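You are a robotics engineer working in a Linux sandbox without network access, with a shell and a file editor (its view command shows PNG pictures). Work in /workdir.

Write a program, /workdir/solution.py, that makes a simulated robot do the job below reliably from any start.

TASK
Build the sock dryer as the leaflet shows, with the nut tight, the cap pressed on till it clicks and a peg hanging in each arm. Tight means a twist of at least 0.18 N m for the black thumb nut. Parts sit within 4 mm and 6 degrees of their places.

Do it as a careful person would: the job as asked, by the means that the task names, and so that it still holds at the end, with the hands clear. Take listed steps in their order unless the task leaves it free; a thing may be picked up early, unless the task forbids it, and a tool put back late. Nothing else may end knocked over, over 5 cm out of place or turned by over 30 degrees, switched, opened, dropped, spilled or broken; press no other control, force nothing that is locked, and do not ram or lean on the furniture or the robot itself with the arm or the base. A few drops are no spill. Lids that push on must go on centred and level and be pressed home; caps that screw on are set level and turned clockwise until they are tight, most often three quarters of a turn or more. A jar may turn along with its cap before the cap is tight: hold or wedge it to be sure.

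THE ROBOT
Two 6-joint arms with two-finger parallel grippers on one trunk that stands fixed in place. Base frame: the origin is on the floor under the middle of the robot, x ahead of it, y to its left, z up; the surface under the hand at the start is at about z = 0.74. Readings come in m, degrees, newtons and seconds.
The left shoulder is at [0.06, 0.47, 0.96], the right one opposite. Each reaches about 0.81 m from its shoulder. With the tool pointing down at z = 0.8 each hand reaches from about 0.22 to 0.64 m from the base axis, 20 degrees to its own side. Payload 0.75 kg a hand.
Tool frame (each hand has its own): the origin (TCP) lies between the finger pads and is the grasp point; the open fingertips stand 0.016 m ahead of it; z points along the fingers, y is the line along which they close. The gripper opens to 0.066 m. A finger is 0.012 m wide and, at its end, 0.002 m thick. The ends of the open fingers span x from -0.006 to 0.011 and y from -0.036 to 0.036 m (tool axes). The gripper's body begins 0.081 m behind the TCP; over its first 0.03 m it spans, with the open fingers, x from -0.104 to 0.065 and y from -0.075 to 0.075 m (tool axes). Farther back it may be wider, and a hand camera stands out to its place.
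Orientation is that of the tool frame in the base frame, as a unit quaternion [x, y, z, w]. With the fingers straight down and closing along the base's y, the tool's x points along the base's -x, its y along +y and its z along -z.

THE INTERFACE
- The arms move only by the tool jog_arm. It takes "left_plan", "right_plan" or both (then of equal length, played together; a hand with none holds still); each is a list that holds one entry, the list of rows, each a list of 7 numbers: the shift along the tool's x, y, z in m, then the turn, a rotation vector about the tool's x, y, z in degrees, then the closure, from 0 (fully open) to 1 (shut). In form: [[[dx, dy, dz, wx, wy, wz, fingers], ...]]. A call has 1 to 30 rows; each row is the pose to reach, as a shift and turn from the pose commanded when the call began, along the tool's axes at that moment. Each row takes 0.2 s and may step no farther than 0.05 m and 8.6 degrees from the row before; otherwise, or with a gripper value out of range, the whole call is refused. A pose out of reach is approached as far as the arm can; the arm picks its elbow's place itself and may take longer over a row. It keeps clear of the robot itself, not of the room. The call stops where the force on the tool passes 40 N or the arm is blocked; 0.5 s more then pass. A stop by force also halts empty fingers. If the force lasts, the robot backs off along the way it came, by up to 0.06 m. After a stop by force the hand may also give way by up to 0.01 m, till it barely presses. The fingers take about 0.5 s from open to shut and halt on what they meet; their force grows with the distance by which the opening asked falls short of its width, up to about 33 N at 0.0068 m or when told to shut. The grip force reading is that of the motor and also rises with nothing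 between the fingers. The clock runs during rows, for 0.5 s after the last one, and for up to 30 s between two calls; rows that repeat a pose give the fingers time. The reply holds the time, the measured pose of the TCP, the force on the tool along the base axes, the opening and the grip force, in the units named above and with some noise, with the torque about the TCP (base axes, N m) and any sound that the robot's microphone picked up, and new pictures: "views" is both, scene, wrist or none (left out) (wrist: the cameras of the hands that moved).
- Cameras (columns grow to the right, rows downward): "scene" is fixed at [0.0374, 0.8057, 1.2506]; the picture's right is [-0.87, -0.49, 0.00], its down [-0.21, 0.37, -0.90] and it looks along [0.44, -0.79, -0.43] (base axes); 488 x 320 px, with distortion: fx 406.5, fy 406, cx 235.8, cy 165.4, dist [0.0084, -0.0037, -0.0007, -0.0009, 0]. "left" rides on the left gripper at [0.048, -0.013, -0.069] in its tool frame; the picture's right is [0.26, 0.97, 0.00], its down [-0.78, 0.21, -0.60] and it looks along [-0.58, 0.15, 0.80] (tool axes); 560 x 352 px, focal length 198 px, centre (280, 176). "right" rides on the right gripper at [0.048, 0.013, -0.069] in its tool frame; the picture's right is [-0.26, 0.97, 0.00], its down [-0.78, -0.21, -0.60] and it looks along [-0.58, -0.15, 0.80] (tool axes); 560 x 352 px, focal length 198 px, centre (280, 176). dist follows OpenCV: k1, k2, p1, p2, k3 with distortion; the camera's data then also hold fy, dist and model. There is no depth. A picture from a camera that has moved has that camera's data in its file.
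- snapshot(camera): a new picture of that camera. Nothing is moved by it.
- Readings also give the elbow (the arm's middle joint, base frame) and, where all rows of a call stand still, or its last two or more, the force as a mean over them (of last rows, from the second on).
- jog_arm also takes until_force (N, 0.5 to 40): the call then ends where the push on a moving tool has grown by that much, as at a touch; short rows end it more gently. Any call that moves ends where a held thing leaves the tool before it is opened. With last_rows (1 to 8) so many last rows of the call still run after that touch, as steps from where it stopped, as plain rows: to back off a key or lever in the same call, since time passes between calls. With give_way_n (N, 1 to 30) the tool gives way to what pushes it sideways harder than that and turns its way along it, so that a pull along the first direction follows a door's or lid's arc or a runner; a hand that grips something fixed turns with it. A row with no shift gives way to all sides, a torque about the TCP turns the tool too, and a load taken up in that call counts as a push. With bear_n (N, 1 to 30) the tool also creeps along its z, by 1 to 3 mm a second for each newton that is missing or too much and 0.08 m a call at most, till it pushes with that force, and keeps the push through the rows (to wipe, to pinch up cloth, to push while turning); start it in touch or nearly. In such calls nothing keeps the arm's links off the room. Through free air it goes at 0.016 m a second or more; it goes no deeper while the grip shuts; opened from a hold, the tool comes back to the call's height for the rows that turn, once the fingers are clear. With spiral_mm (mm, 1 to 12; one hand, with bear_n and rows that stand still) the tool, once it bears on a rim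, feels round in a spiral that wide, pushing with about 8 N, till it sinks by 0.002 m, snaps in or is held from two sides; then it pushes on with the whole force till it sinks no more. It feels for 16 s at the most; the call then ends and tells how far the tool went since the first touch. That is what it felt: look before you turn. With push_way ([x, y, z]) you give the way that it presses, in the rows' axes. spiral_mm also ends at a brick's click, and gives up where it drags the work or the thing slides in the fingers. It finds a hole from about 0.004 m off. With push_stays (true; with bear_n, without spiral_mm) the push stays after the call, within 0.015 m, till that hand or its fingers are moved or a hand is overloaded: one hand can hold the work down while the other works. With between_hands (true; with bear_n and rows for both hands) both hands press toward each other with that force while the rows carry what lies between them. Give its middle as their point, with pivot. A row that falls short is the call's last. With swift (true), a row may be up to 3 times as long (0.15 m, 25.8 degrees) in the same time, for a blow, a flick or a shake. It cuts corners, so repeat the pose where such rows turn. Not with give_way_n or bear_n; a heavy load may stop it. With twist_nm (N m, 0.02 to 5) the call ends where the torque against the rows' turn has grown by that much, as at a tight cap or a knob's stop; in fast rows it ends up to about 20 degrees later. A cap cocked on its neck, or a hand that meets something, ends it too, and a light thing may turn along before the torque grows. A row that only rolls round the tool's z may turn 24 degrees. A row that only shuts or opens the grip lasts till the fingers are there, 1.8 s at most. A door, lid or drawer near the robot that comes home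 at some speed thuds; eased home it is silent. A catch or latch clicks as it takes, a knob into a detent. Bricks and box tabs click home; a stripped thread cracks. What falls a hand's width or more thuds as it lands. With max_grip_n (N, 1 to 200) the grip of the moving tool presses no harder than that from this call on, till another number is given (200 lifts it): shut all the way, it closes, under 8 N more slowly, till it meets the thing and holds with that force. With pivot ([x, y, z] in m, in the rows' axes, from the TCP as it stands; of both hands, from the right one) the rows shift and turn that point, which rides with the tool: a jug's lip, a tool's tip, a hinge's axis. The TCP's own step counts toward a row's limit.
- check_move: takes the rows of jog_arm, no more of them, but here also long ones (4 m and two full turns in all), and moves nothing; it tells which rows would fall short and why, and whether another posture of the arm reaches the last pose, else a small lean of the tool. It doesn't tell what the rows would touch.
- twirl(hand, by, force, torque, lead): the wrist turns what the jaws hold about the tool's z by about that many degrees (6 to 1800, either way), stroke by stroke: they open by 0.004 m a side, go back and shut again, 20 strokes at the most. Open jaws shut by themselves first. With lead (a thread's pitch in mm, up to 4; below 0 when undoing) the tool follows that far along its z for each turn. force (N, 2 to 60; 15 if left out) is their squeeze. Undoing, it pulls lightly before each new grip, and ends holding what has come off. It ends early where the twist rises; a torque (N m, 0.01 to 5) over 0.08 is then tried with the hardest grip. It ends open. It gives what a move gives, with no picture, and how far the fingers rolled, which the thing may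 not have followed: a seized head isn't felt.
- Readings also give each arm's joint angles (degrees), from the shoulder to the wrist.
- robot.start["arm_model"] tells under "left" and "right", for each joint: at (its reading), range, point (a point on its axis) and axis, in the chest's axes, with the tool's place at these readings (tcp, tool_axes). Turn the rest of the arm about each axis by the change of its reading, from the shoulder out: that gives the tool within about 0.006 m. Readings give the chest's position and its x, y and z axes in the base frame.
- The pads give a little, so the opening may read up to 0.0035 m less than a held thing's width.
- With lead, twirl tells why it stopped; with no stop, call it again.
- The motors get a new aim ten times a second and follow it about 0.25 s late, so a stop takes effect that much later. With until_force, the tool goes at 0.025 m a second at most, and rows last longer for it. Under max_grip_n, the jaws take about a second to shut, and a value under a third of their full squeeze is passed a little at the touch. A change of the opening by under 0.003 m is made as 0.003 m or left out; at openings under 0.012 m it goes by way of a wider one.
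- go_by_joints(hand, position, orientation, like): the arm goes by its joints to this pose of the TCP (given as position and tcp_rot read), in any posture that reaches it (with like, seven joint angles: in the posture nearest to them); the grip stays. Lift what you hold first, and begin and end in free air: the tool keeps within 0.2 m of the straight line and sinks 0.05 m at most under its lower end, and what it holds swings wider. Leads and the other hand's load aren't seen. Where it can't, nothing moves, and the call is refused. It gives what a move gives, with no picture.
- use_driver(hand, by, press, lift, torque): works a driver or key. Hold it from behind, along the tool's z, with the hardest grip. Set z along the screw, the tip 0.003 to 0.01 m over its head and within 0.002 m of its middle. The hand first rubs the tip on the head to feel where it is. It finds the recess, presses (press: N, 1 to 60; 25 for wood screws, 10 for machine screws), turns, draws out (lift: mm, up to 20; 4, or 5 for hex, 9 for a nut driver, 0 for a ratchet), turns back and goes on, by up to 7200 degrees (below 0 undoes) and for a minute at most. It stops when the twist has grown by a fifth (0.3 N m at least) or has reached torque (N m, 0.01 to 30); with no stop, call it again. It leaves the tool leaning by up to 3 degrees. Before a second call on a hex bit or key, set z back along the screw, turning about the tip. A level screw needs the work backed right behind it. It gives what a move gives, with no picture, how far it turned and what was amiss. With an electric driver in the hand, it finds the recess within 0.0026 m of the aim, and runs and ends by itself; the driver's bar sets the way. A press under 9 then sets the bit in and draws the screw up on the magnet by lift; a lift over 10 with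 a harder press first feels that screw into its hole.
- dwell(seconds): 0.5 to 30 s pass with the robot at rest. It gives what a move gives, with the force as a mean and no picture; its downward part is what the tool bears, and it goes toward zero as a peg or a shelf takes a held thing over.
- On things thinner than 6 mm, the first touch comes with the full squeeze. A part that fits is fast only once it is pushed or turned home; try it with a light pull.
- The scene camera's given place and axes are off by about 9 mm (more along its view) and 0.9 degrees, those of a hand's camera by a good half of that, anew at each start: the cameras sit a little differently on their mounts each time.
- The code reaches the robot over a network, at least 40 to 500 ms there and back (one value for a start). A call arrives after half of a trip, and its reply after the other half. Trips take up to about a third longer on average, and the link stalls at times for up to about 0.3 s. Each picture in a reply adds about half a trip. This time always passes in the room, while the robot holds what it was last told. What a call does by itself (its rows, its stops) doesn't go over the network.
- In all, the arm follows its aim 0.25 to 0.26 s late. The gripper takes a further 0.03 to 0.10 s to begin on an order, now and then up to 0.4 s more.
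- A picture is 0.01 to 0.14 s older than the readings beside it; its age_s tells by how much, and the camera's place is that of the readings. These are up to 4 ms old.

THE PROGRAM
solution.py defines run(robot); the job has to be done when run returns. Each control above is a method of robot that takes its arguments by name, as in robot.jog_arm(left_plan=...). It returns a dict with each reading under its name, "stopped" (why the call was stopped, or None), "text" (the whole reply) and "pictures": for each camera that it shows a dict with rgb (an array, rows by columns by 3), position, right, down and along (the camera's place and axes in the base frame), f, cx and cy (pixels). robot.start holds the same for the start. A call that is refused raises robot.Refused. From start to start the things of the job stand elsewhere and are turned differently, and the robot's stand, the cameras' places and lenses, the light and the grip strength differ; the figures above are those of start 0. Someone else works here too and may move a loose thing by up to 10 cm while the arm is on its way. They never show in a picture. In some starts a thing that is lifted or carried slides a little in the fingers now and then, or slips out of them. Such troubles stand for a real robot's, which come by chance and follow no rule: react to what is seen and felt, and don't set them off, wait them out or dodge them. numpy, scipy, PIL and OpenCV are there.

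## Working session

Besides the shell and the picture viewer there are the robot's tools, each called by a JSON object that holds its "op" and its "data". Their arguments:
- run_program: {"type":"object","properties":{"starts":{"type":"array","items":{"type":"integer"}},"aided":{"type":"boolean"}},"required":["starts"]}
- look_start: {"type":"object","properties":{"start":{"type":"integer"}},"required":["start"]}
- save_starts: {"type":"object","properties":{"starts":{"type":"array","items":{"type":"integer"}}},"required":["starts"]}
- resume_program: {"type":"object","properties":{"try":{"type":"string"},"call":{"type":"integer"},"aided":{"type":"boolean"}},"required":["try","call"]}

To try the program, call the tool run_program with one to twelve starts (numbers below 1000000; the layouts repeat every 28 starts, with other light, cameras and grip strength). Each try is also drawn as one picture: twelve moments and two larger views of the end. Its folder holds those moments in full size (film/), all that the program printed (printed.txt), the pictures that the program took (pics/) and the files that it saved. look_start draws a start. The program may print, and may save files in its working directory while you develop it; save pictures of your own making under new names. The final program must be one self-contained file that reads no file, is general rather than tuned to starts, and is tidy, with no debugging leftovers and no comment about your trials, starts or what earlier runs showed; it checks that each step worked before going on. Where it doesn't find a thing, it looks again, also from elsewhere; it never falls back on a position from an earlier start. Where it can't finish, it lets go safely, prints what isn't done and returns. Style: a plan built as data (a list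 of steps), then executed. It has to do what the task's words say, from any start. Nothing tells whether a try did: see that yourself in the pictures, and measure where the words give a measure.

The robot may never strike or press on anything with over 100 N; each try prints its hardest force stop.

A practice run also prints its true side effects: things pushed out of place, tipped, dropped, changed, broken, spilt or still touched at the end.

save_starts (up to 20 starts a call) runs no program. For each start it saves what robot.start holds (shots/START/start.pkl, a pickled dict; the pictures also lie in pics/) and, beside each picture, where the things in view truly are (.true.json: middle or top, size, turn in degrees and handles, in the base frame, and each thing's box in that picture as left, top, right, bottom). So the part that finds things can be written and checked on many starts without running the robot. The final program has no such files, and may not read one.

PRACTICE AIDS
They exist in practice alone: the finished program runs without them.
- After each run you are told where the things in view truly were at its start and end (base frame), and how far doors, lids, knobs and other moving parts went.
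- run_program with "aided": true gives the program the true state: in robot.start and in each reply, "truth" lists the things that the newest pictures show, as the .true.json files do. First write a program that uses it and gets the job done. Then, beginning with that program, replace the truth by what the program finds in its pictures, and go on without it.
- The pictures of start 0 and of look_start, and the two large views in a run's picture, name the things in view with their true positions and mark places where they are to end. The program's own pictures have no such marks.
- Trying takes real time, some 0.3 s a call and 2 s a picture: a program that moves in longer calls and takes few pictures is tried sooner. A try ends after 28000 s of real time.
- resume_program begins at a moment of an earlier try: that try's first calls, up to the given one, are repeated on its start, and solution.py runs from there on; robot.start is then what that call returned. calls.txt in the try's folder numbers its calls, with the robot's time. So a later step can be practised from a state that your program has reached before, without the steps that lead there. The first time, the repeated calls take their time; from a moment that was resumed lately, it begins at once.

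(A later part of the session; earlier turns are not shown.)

```bash
cd /workdir; cat src/d_arm.py src/e_vision.py
```

```text
# ---------------------------------------------------------------- arms

SAG = np.array([0, 1.16, 1.03, 3, 1, 0]) * DEG
FRICTION = np.array([0.12, 0.275, 0.34, 0.15, 0.15, 0.15]) * DEG
FRICTION_PER_LOAD = np.array([0, 0.5, 0, 0, 1, 0]) * DEG
STIFFNESS = np.array([73, 260, 245, 41, 120, 10])
# How far an arm may be from its drawing: base pose, joint zeros, bending under load, camera mount.
ERROR_SIZES = np.r_[0.04, 0.04, 0.004, np.array([0.3, 0.3, 5, 0.6, 0.5, 0.5, 3.5, 2, 3, 0.1, 0.3, 0.5, 0.5, 0.8, 0.1]) * DEG,
                    0.0035, 0.0035, 0.007, np.full(3, 0.35 * DEG)]
GRIP_FORCE = 30


class Setback(Exception):
    """A step didn't go as planned."""


class Blocked(Setback):
    """No move was made."""


def nudges(count):
    return np.r_[np.zeros((1, count)), np.eye(count) * 1e-5]


class Arm(Body):
    """One arm: its readings, its true kinematics as far as learnt, and moves that allow for sag and friction."""

    def __init__(self, robot, side):
        self.robot, self.side, self.way = robot, side, 1 if side == 'left' else -1
        self.signs = np.array([-self.way, 1, 1, -self.way, 1, -self.way])
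        self.shoulder = at(*SHOULDER * [1, self.way, 1])
        self.mount = at(0.0477, -0.0126 * self.way, -0.0685) @ turn(2, 165.17 * DEG * self.way) @ turn(1, 36.62 * DEG) @ turn(2, -90 * DEG)
        self.errors, self.drift, self.sightings, self.trail = np.zeros(len(ERROR_SIZES)), EYE, [], []
        self.other = self.held = self.lost = self.command = self.way_out = None
        self.closure, self.slack, self.bias, self.sounds = 0.0, np.zeros(6), np.zeros(6), ''
        self.whim, self.anchored = np.zeros((2, 6)), False
        self.read(robot.start)

    @property
    def local(self):
        return self.tool(self.q)

    def slopes(self, q, point=np.zeros(3)):
        """Where a point of the tool is by the drawing, and how each joint moves it."""
        places = (links(q[..., None, :] + nudges(6), self.shoulder)[2] @ [*point, 1])[..., :3]
        return places[..., 0, :], (places[..., 1:, :] - places[..., :1, :]) / 1e-5

    def read(self, reply):
        """Takes the joint angles from a reply, sharpened by its reading of the tool's place."""
        q = np.delete(reply[self.side + '_joint angles'], 2) * DEG * self.signs
        place, J = self.slopes(q)
        self.q = q + J @ np.linalg.solve(J.T @ J + np.eye(3) * 0.03, reply[self.side + '_position'] - place)
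        self.width, self.force, self.torque = (reply[f'{self.side}_{name}'] for name in ('width', 'contact_force', 'torque'))

    def call(self, control, **arguments):
        try:
            reply = getattr(self.robot, control)(**arguments)
        except self.robot.Refused as refusal:
            self.command = None
            raise Blocked(f'the {self.side} arm cannot go on ({refusal})')
        for arm in (self, self.other):
            arm.read(reply)
            arm.sounds += str(reply.get('heard', ''))
            if reply['stopped'] or any('out of reach' in key for key in reply):
                arm.command = None
        for arm in (self, self.other):
            if arm.held and (arm.width < max(0.3 * arm.grip - 0.002, 0.002) or arm is self and 'left the tool' in str(reply['stopped'])):
                arm.lost, arm.held = arm.held.ride(None), None
                raise Setback(f'the {arm.lost.kind} slipped out of the {arm.side} hand')
        return reply

    def heard_click(self):
        """Whether something has clicked home and not popped off since."""
        return max(self.sounds.rfind('click'), self.sounds.rfind('snap')) > self.sounds.rfind('pop')

    def twist(self, point):
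        """The torque on the tool about the upright through a point."""
        return (self.torque + np.cross(self.place - point, self.force))[2]

    def loads(self, q):
        """Gravity's torque on each joint, as a lever of the hand's weight."""
        upper, fore, tool = links(q, self.shoulder)
        elbow, wrist, hand = fore[..., :3, 3], carry(fore, np.array([[FOREARM, 0, 0]]))[..., 0, :], tool[..., :3, 3]
        hand = (hand + wrist) / 2 - wrist
        roll = fore @ turn(0, q[..., 3])
        levers = [(upper[..., :3, 1], hand + 1.6 * (wrist - elbow) + 2.6 * (elbow - upper[..., :3, 3])),
                  (upper[..., :3, 1], hand + 1.6 * (wrist - elbow)), (fore[..., :3, 0], hand), (roll[..., :3, 1], hand)]
        torques = [axis[..., 1] * lever[..., 0] - axis[..., 0] * lever[..., 1] for axis, lever in levers]
        return np.stack([0 * torques[0], *torques, 0 * torques[0]], -1)

    def frames(self, q, errors=None):
        """Where upper arm, forearm and tool truly are at these readings."""
        e = self.errors if errors is None else errors
        return links(q + e[..., 6:12] + e[..., 12:18] * self.loads(q), self.drift @ self.shoulder @ pose(e[..., :6]))

    def tool(self, q):
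        return self.frames(q)[2]

    def camera(self, q, errors=None):
        e = self.errors if errors is None else errors
        return self.frames(q, e)[2] @ self.mount @ pose(e[..., 18:])

    def learn(self):
        """Fits the arm's errors to the camera poses that the pictures have shown."""
        q, seen, weights = map(np.array, zip(*self.sightings))
        self.drift = EYE
        for _ in range(4):
            miss = six(inv(self.camera(q, self.errors + nudges(len(self.errors))[:, None])) @ seen)
            J = np.moveaxis(miss[0] - miss[1:], 0, -1) / 1e-5
            surprise = np.einsum('ni,nij,nj->n', miss[0], weights, miss[0])
            JW = np.swapaxes(J, 1, 2) @ weights / (1 + surprise / max(12, 2 * np.median(surprise)))[:, None, None]
            self.errors = self.errors + np.linalg.solve((JW @ J).sum(0) + np.diag(ERROR_SIZES ** -2),
                                                        (JW @ miss[0][..., None]).sum(0)[:, 0] - self.errors / ERROR_SIZES ** 2)

    def postures(self, tool):
        """The readings at which the tool truly has this pose, for both postures of the wrist."""
        q = joints_for(tool, self.drift @ self.shoulder @ pose(self.errors[:6])) - self.errors[6:12]
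        return q - self.errors[12:18] * self.loads(q - self.errors[12:18] * self.loads(q))

    def points(self, q, width=None):
        """The whole arm, with what it holds, as an obstacle."""
        upper, fore, tool = self.frames(q)
        rod = np.concatenate([ring(0.038, z, 10) for z in np.linspace(0, 0.3, 16)])
        hand = [thing.points()[::3] for thing in hand_at(tool, width or self.width)]
        load = [Thing(self.held.kind, tool @ self.held.local).points()] if self.held else []
        return np.concatenate([*hand, *load, carry(upper, rod), carry(fore @ turn(1, 90 * DEG), rod)])

    def between(self, path, step):
        """The path, cut into pieces over which no part of the hand goes farther than the step."""
        out = [path[0]]
        for a, b in zip(path, path[1:]):
            tools = links(np.linspace(a, b, 9), self.shoulder)[2]
            shift, angle = apart(tools[:-1], tools[1:])
            size = max(8 * shift.max() / step, 8 * angle.max() / (step * 2.9), abs(b - a).max() / (step * 4.5))
            out += list(np.linspace(a, b, int(size) + 2)[1:])
        return np.array(out)

    def trace(self, tools, q):
        """The postures that lead on from q along a row of tool poses, or None where the arm can't follow them smoothly."""
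        path = [q]
        for both in np.swapaxes(self.postures(np.array(tools)), 0, 1):
            path.append(min(path[-1] + wrap(both - path[-1]), key=lambda q: abs(q - path[-1]).sum()))
        path = np.array(path)
        return path[1:] if ((path[1:] > LOW) & (path[1:] < HIGH)).all() and abs(np.diff(path, axis=0)).max() < 25 * DEG else None

    def line(self, q, tools, step=0.008):
        """The postures that lead on from q through some tool poses in straight lines."""
        line = [self.tool(q)]
        for T in tools:
            shift, angle = apart(line[-1], T)
            line += list(blend(line[-1], T, int(max(shift, 0.3 * angle) / step) + 1))
        path = self.trace(line[1:], q)
        if path is None:
            raise Setback(f'the {self.side} arm cannot reach that far')
        return path

    def anchor(self):
        """After a stop the commanded pose is unknown: commands the pose where the arm stands, or else guesses that it is that."""
        if self.command is None:
            aim = self.q - SAG * self.loads(self.q) + self.bias
            T = links(aim, self.shoulder)[2]
            self.anchored = False
            with suppress(Blocked):
                self.call('go_by_joints', hand=self.side, position=T[:3, 3].tolist(), like=np.insert(aim * self.signs / DEG, 2, 0).tolist(),
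                          orientation=Rotation.from_matrix(T[:3, :3]).as_quat().tolist())
                self.anchored = True
            self.command, self.slack = aim, np.zeros(6)

    def play(self, aims, step=0.045, **options):
        """Commands a row of postures. Tells whether all of them ran."""
        self.anchor()
        aims = self.between([self.command, *aims], step)[1:]
        for i in range(0, len(aims), 30):
            part, start = aims[i:i + 30], links(self.command, self.shoulder)[2]
            rows = np.c_[six(inv(start) @ links(part, self.shoulder)[2]) / [1, 1, 1, DEG, DEG, DEG], np.full(len(part), self.closure)]
            self.command = part[-1]
            self.call('jog_arm', **{self.side + '_plan': [rows.tolist()]}, **options)
            if self.command is None:
                return False
        return True

    def follow(self, path, step=0.035, **options):
        """Makes the soft joints follow straight pieces between postures. Tells whether they were not stopped."""
        self.anchor()
        path, aims = self.between([self.q, *path], step), []
        for before, q, load in zip(path, path[1:], self.loads(path[1:])):
            self.slack = np.clip(self.slack + (q - before) / (0.08 * DEG), -1, 1)
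            aims.append(q - SAG * load + (FRICTION + FRICTION_PER_LOAD * abs(load)) * self.slack + self.bias)
        return self.play([*aims, aims[-1]], **options)

    def go(self, path):
        if not self.follow(path):
            raise Setback(f'the {self.side} arm was stopped')

    def glide(self, *tools, step=0.008):
        self.go(self.line(self.q, tools, step))

    def settle(self, tool, tolerance, tries=3):
        """Goes to a pose in free air and corrects till the readings show it there."""
        for _ in range(tries):
            path = self.line(self.q, [tool])
            self.go(path)
            miss = path[-1] - self.q
            self.bias = np.clip(self.bias + 0.8 * miss - 0.3 * np.clip(miss, -0.4 * DEG, 0.4 * DEG), -2 * DEG, 2 * DEG)
            if norm((self.place - tool[:3, 3]) * [1, 1, 0.5]) < tolerance:
                break

    def push(self, tools, point, forces, step=0.006):
        """Aims at these poses, and so much beyond them that a point of the tool pushes with these forces."""
        path = np.array([self.line(self.q, [tool], 0.02)[-1] for tool in tools])
        give = (self.slopes(path, point)[1] @ np.array(forces, float)[..., None])[..., 0] / STIFFNESS
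        return self.play(path - SAG * self.loads(path) + self.bias + give, step)

    def fingers(self, width, force=200):
        """Opens to a width, or at 0 grips with a force."""
        self.anchor()
        self.closure = 1 - min(float(width) / OPEN, 1)
        self.play([self.command], max_grip_n=force)

    def take(self, part, aim, grasp, width):
        """Grips a part, having aimed the tool at a pose. Tells whether it is between the fingers."""
        miss = pose(six(about(-PAD, inv(self.T) @ aim)) * [1, 0, 1, 0, 1, 0])
        self.fingers(0, GRIP_FORCE)
        self.call('dwell', seconds=0.5)
        if max(width - 0.007, 0.003) < self.width < width + 0.003:
            self.held, self.grip = part, width
            part.base, part.local, part.home = self, about(PAD, miss) @ inv(grasp), None
        return self.held is part

    def release(self, width):
        part, self.held = self.held.ride(None), None
        self.fingers(width)
        return part


# ---------------------------------------------------------------- pictures

CAMERA_PLAY = np.r_[np.full(3, 0.001), np.full(3, 0.25 * DEG)]


def hidden(points, eye, things, margin):
    """Which points the things, grown by the margin, hide from the eye."""
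    solids, balls = np.concatenate([t.solids() for t in things]), np.concatenate([t.balls() for t in things])
    rays, centres = points - eye, balls[:, :3] - eye
    reach = unit(rays) @ centres.T
    i, j = np.nonzero((norm(centres) ** 2 - reach ** 2 < (balls[:, 3] + 0.003) ** 2) & (reach - balls[:, 3] < norm(rays)[:, None]))
    at_eye = (solids[..., :3] @ eye + solids[..., 3] - margin)[j]
    rise = (solids[j, :, :3] @ rays[i, :, None])[..., 0]
    crossing = -at_eye / np.where(abs(rise) < 1e-9, 1e-9, rise)
    cut = np.where(rise <= -1e-9, crossing, 0).max(1) < np.where(rise > -1e-9, crossing, 1).min(1)
    return np.bincount(i[cut], minlength=len(points)) > 0


def surround(image):
    """The median around each pixel."""
    small = np.clip(image[2::4, 2::4], 0, 255).astype(np.uint8)
    return cv2.resize(cv2.medianBlur(small, 17).astype(np.float32), image.shape[::-1])


class Picture(Body):
    """A hand camera's picture, with its pose as best known."""

    def __init__(self, arm, data):
        self.arm, self.q, self.width = arm, arm.q, arm.width
        self.other_q, self.other_width = arm.other.q, arm.other.width
        self.f, self.centre = data['f'], np.array([data['cx'], data['cy']]) - 0.5
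        self.size = np.array(data['rgb'].shape[1::-1])
        self.tones = cv2.GaussianBlur(data['rgb'].astype(np.float32), (0, 0), 0.6)
        self.maps, self.woods = {}, None
        self.reset()

    def reset(self):
        """Puts the camera and the grippers where the arms' readings say."""
        self.local = self.home = self.arm.camera(self.q)
        self.fingers = [finger.ride(self) for finger in hand_at(self.arm.tool(self.q), self.width)[1:]]
        self.other_hand = hand_at(self.arm.other.tool(self.other_q), self.other_width)

    def project(self, points, T=None):
        X = carry(inv(self.T if T is None else T), points)
        return X[..., :2] / np.maximum(X[..., 2:], 1e-3) * self.f + self.centre, X[..., 2]

    def rays(self, pixels):
        return np.c_[(pixels - self.centre) / self.f, np.ones(len(pixels))] @ self.T[:3, :3].T

    def shows(self, points, things=()):
        """Which points lie in the picture with nothing in front of them."""
        uv, depth = self.project(points)
        seen = (depth > 0.02) & (uv > 3).all(1) & (uv < self.size - 4).all(1)
        for blinds, margin in ((self.fingers, 0.0012), (self.other_hand, 0.002), (things, -4e-4)):
            if blinds and seen.any():
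                seen[seen] = ~hidden(points[seen], self.place, blinds, margin)
        return seen

    def outline(self, thing, things):
        """The thing's edge samples in view, some pixels apart (in its own frame)."""
        E, view = thing.shape.edges, carry(inv(thing.T), self.place[None]) - thing.shape.edges[:, :3]
        first, second = (view * E[:, 6:9]).sum(1) > 0, (view * E[:, 9:12]).sum(1) > 0
        E = E[np.where(E[:, 12] == ROUNDED, first != second, first | second)]
        uv, across = self.across(E, thing.T)
        cells = np.c_[uv / 3, np.arctan2(*across.T) % np.pi].astype(int) @ [4, 8192, 1]
        E = E[np.unique(cells, return_index=True)[1]]
        return E[self.shows(carry(thing.T, E[:, :3]), things)]

    def across(self, E, T):
        """Pixels of edge samples, and the direction across each edge."""
        uv = self.project(carry(T, E[:, :3]))[0]
        way = self.project(carry(T, E[:, :3] + 1e-4 * E[:, 3:6]))[0] - uv
        return uv, unit(way[:, ::-1] * [-1, 1] + 1e-12)

    def edge_offsets(self, uv, across, width):
        """How far across each sample the nearest clear edge lies, and how clear it is."""
        steps = np.arange(-int(5 * width) - 3, int(5 * width) + 4) / 2
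        line = uv[:, None] + steps[:, None] * across[:, None]
        tones = sum(cv2.remap(self.tones, (line + k * across[:, None, ::-1] * [-1, 1]).astype(np.float32), None, cv2.INTER_CUBIC,
                              borderMode=cv2.BORDER_REPLICATE) for k in (-1, 0, 1)) / 3
        slope = norm(tones[:, 2:] - tones[:, :-2])
        before, peak, after, steps = slope[:, :-2], slope[:, 1:-1], slope[:, 2:], steps[2:-2]
        strength = ((peak >= after) & (peak > before)) * 8 * peak / np.sqrt(abs(tones[:, 2:-2].mean(-1)) + 10)
        merit = np.minimum(strength, 30) * np.exp(-steps ** 2 / (2 * width ** 2))
        best = np.arange(len(uv)), merit.argmax(1)
        fine = 0.25 * (before - after)[best] / np.minimum((before - 2 * peak + after)[best], -1e-6)
        return steps[best[1]] + np.clip(fine, -0.25, 0.25), ramp(strength[best], 4, 16)

    def wood_offsets(self, uv, across, width):
        """The same for the step from wood to anything else, which can be told from far off."""
        steps, span = np.arange(-int(3 * width) - 14, int(3 * width) + 15), min(int(width) + 2, 14)
        wood = np.cumsum(self.lookup(self.wood(), uv[:, None] + steps[:, None] * across[:, None]), 1)
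        step, steps = (2 * wood[:, span:-span] - wood[:, 2 * span:] - wood[:, :-2 * span]) / (2 * span), steps[span:-span] + 0.5
        best = np.argmax(np.where(step > 0.6, step + 0.3 * np.exp(-steps ** 2 / (2 * width ** 2)), 0), 1)
        return steps[best], ramp(step[np.arange(len(uv)), best], 0.6, 0.9)

    def clear(self, things=()):
        """1 where the picture shows what lies on the table, 0 where a gripper or one of the things stands before it."""
        rays = self.rays(np.c_[tuple(grid(*[np.arange(1.5, n, 4) for n in self.size[::-1]]))][:, ::-1])
        ends = self.place + rays * np.minimum((self.place[2] - 0.79) / np.maximum(-rays[:, 2], 1e-3), 1)[:, None]
        clear = self.shows(ends, things).reshape(-1, self.size[0] // 4).astype(np.uint8)
        return cv2.resize(cv2.erode(clear, None, borderValue=0).astype(np.float32), self.size)

    def wood(self):
        """1 where wood shows, -1 where something else does, 0 behind the grippers."""
        if self.woods is None:
            self.woods = (2 * self.colour('wood') - 1) * self.clear()
        return self.woods

    def colour(self, name):
        """How much each pixel looks like a colour."""
        if name not in self.maps:
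            r, g, b = np.moveaxis(self.tones * (1 + 0.8 * (self.tones / 255) ** 5), -1, 0)
            total = r + g + b + 30
            warm, green = (r - b) / total, (2 * g - r - b) / total
            light, wood = total / (6 * surround(total / 6) + 3), ramp(surround(warm * 500 + 100), 130, 150)
            grey = ramp(warm, 0.12, 0.06) * ramp(abs(green), 0.07, 0.04)
            maps = dict(wood=ramp(warm, 0.06, 0.13), teal=ramp(green - warm, 0.06, 0.14), pink=ramp(green, -0.06, -0.12),
                        yellow=ramp(green, 0.04, 0.07) * ramp(warm, 0.03, 0.07),
                        white=grey * np.maximum(ramp(light, 1.03, 1.15), 0.8 * wood * ramp(light, 0.45, 0.65)),
                        black=ramp(warm, 0.16, 0.08) * ramp(abs(green), 0.1, 0.06) * ramp(light - 0.3 * wood, 0.9, 0.65))
            self.maps = {name: maps[name]}
        return self.maps[name]

    def lookup(self, image, uv):
        flat = np.clip(uv + 0.5, 0, self.size - 1).astype(np.int32) @ np.array([1, self.size[0]], np.int32)
        return image.ravel()[flat]


def spread(thing, frame, millimetres, degrees):
    """How far a thing may be off along and about the axes of a frame, as shifts and turns in its own."""
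    T = inv(thing.T) @ frame
    R = T[:3, :3]
    return np.block([[R, np.cross(T[:3, 3], R.T).T], [0 * R, R]]) * np.r_[np.array(millimetres) / 1000, np.array(degrees) * DEG]


def fit(pictures, things, free=None, widths=(2.5, 1.5, 1, 1), play=CAMERA_PLAY, seek=Picture.edge_offsets, blinds=()):
    """Moves the cameras (by their play, if any) and the free things (by their spreads) till the things' edges meet the pictures'.

    Gives for each thing how many of its edge samples found an edge, and how many are in view."""
    spreads = {**(free or {}), **{picture: play for picture in pictures if play is not None}}
    slots = {body: np.arange(6 * i, 6 * i + 6) for i, body in enumerate(spreads)}
    homes = inv(np.array([body.local if body.home is None else body.home for body in spreads]))
    stiffness = block_diag(*[inv(S @ S.T) if S.ndim == 2 else np.diag(S ** -2.0) for S in spreads.values()])
    outlines = [[(thing, E) for thing in things for E in [picture.outline(thing, [*things, *blinds])] if len(E)] for picture in pictures]
    for width in widths:
        H, pull = stiffness.copy(), -stiffness @ six(homes @ np.array([body.local for body in spreads])).ravel()
        found = {thing: np.zeros(2) for thing in things}
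        for picture, parts in zip(pictures, outlines):
            picture.firmness = np.zeros((6, 6))
            for thing, E in parts:
                uv, across = picture.across(E, thing.T)
                offset, clear = seek(picture, uv, across, width)
                X = carry(inv(picture.T) @ thing.T, E[:, :3])
                depth = np.maximum(X[:, 2], 0.02)
                slope = np.c_[across, -(across * X[:, :2]).sum(1) / depth] * (picture.f / depth)[:, None]
                blur = (0.5 * width) ** 2 + (2e-4 * picture.f / depth) ** 2
                real, met = E[:, 12] != ABSENT, (abs(offset) < 1.5 * np.sqrt(blur)) & (clear > 0.2)
                weight = real * clear / blur / (1 + offset ** 2 / (4 * blur)) ** 2
                found[thing] += (met == real).sum(), len(E)
                signs = {body: (body in thing.chain()) - (body is picture) for body in (picture, *thing.chain()) if body in spreads}
                if signs:
                    frames = [inv(body.T) @ picture.T for body in signs]
                    J = np.hstack([sign * np.c_[slope @ T[:3, :3].T, np.cross(carry(T, X), slope @ T[:3, :3].T)]
                                   for sign, T in zip(signs.values(), frames)])
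                    index = np.concatenate([slots[body] for body in signs])
                    H[np.ix_(index, index)] += J.T * weight @ J
                    pull[index] += J.T @ (weight * offset)
                    if list(signs) == [picture]:
                        picture.firmness += J.T * weight @ J
        for body, step in zip(spreads, np.linalg.solve(H, pull).reshape(-1, 6)):
            body.local = body.local @ pose(step)
    return found


def rate(*counts):
    """How well some things fit, from 0 to 1."""
    hits, samples = np.sum(counts, 0)
    return hits / (samples + 10)


def calibrate(pictures):
    """Lets the arms learn from pictures whose poses were fitted."""
    for picture in pictures:
        weight = picture.firmness @ inv(np.eye(6) + (0.5 * CAMERA_PLAY[:, None]) ** 2 * picture.firmness)
        picture.arm.sightings.append((picture.q, picture.T, weight))
    for arm in {picture.arm for picture in pictures}:
        arm.learn()


def over_board(x, y):
    """How far inside the board's edge a place lies."""
    x0, x1, y0, y1 = BOARD_SPAN
    return np.minimum(np.minimum(x - x0, x1 - x), np.minimum(y - y0, y1 - y))


def best_on_wood(pictures, poses, marks, signs):
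    """The pose at which most marks lie on wood (sign 1) or off it (-1)."""
    match = 0
    for picture in pictures:
        uv, depth = picture.project(marks, inv(poses) @ picture.T)
        match = match + (picture.lookup(picture.wood(), uv) * (depth > 0)) @ signs
    return poses[np.argmax(match)]


def find_board(pictures):
    """The rough pose of the board; from then on it defines the frame that the arms are calibrated in."""
    x, y = grid(np.arange(-0.225, 0.2, 0.015), np.arange(-0.51, 0.52, 0.015))
    inside = np.minimum(over_board(x, y), np.hypot(x, y) - BASE_RADIUS)
    marks, signs = np.c_[x, y, 0 * x + BOARD], np.sign(inside) * (abs(inside) < 0.06)
    x, y, yaw = grid(np.arange(0.3, 0.7, 0.02), np.arange(-0.26, 0.2, 0.02), np.arange(-16, 17, 4) * DEG)
    return best_on_wood(pictures, at(x, y) @ turn(2, yaw), marks[signs != 0], signs[signs != 0])


def align(pictures, layout, reach):
    """Learns the arms' errors afresh from where the pictures show the board; they may be some pixels (reach) off."""
    rim, fixed = [Thing('rim', layout)], [Thing('board', layout), Thing('mast', layout)]
    rounds = [(rim, Picture.wood_offsets, width) for width in (40, 30, 20, 15, 10, 7, 5, 4, 3, 2) if width <= reach]
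    for things, seek, width in rounds + [(fixed, Picture.edge_offsets, width) for width in (2, 2, 1.5, 1)]:
        for picture in pictures:
            picture.reset()
            picture.arm.sightings.clear()
            fit([picture], things, widths=[width] * 2, play=4 * width * CAMERA_PLAY, seek=seek)
        calibrate(pictures)
```

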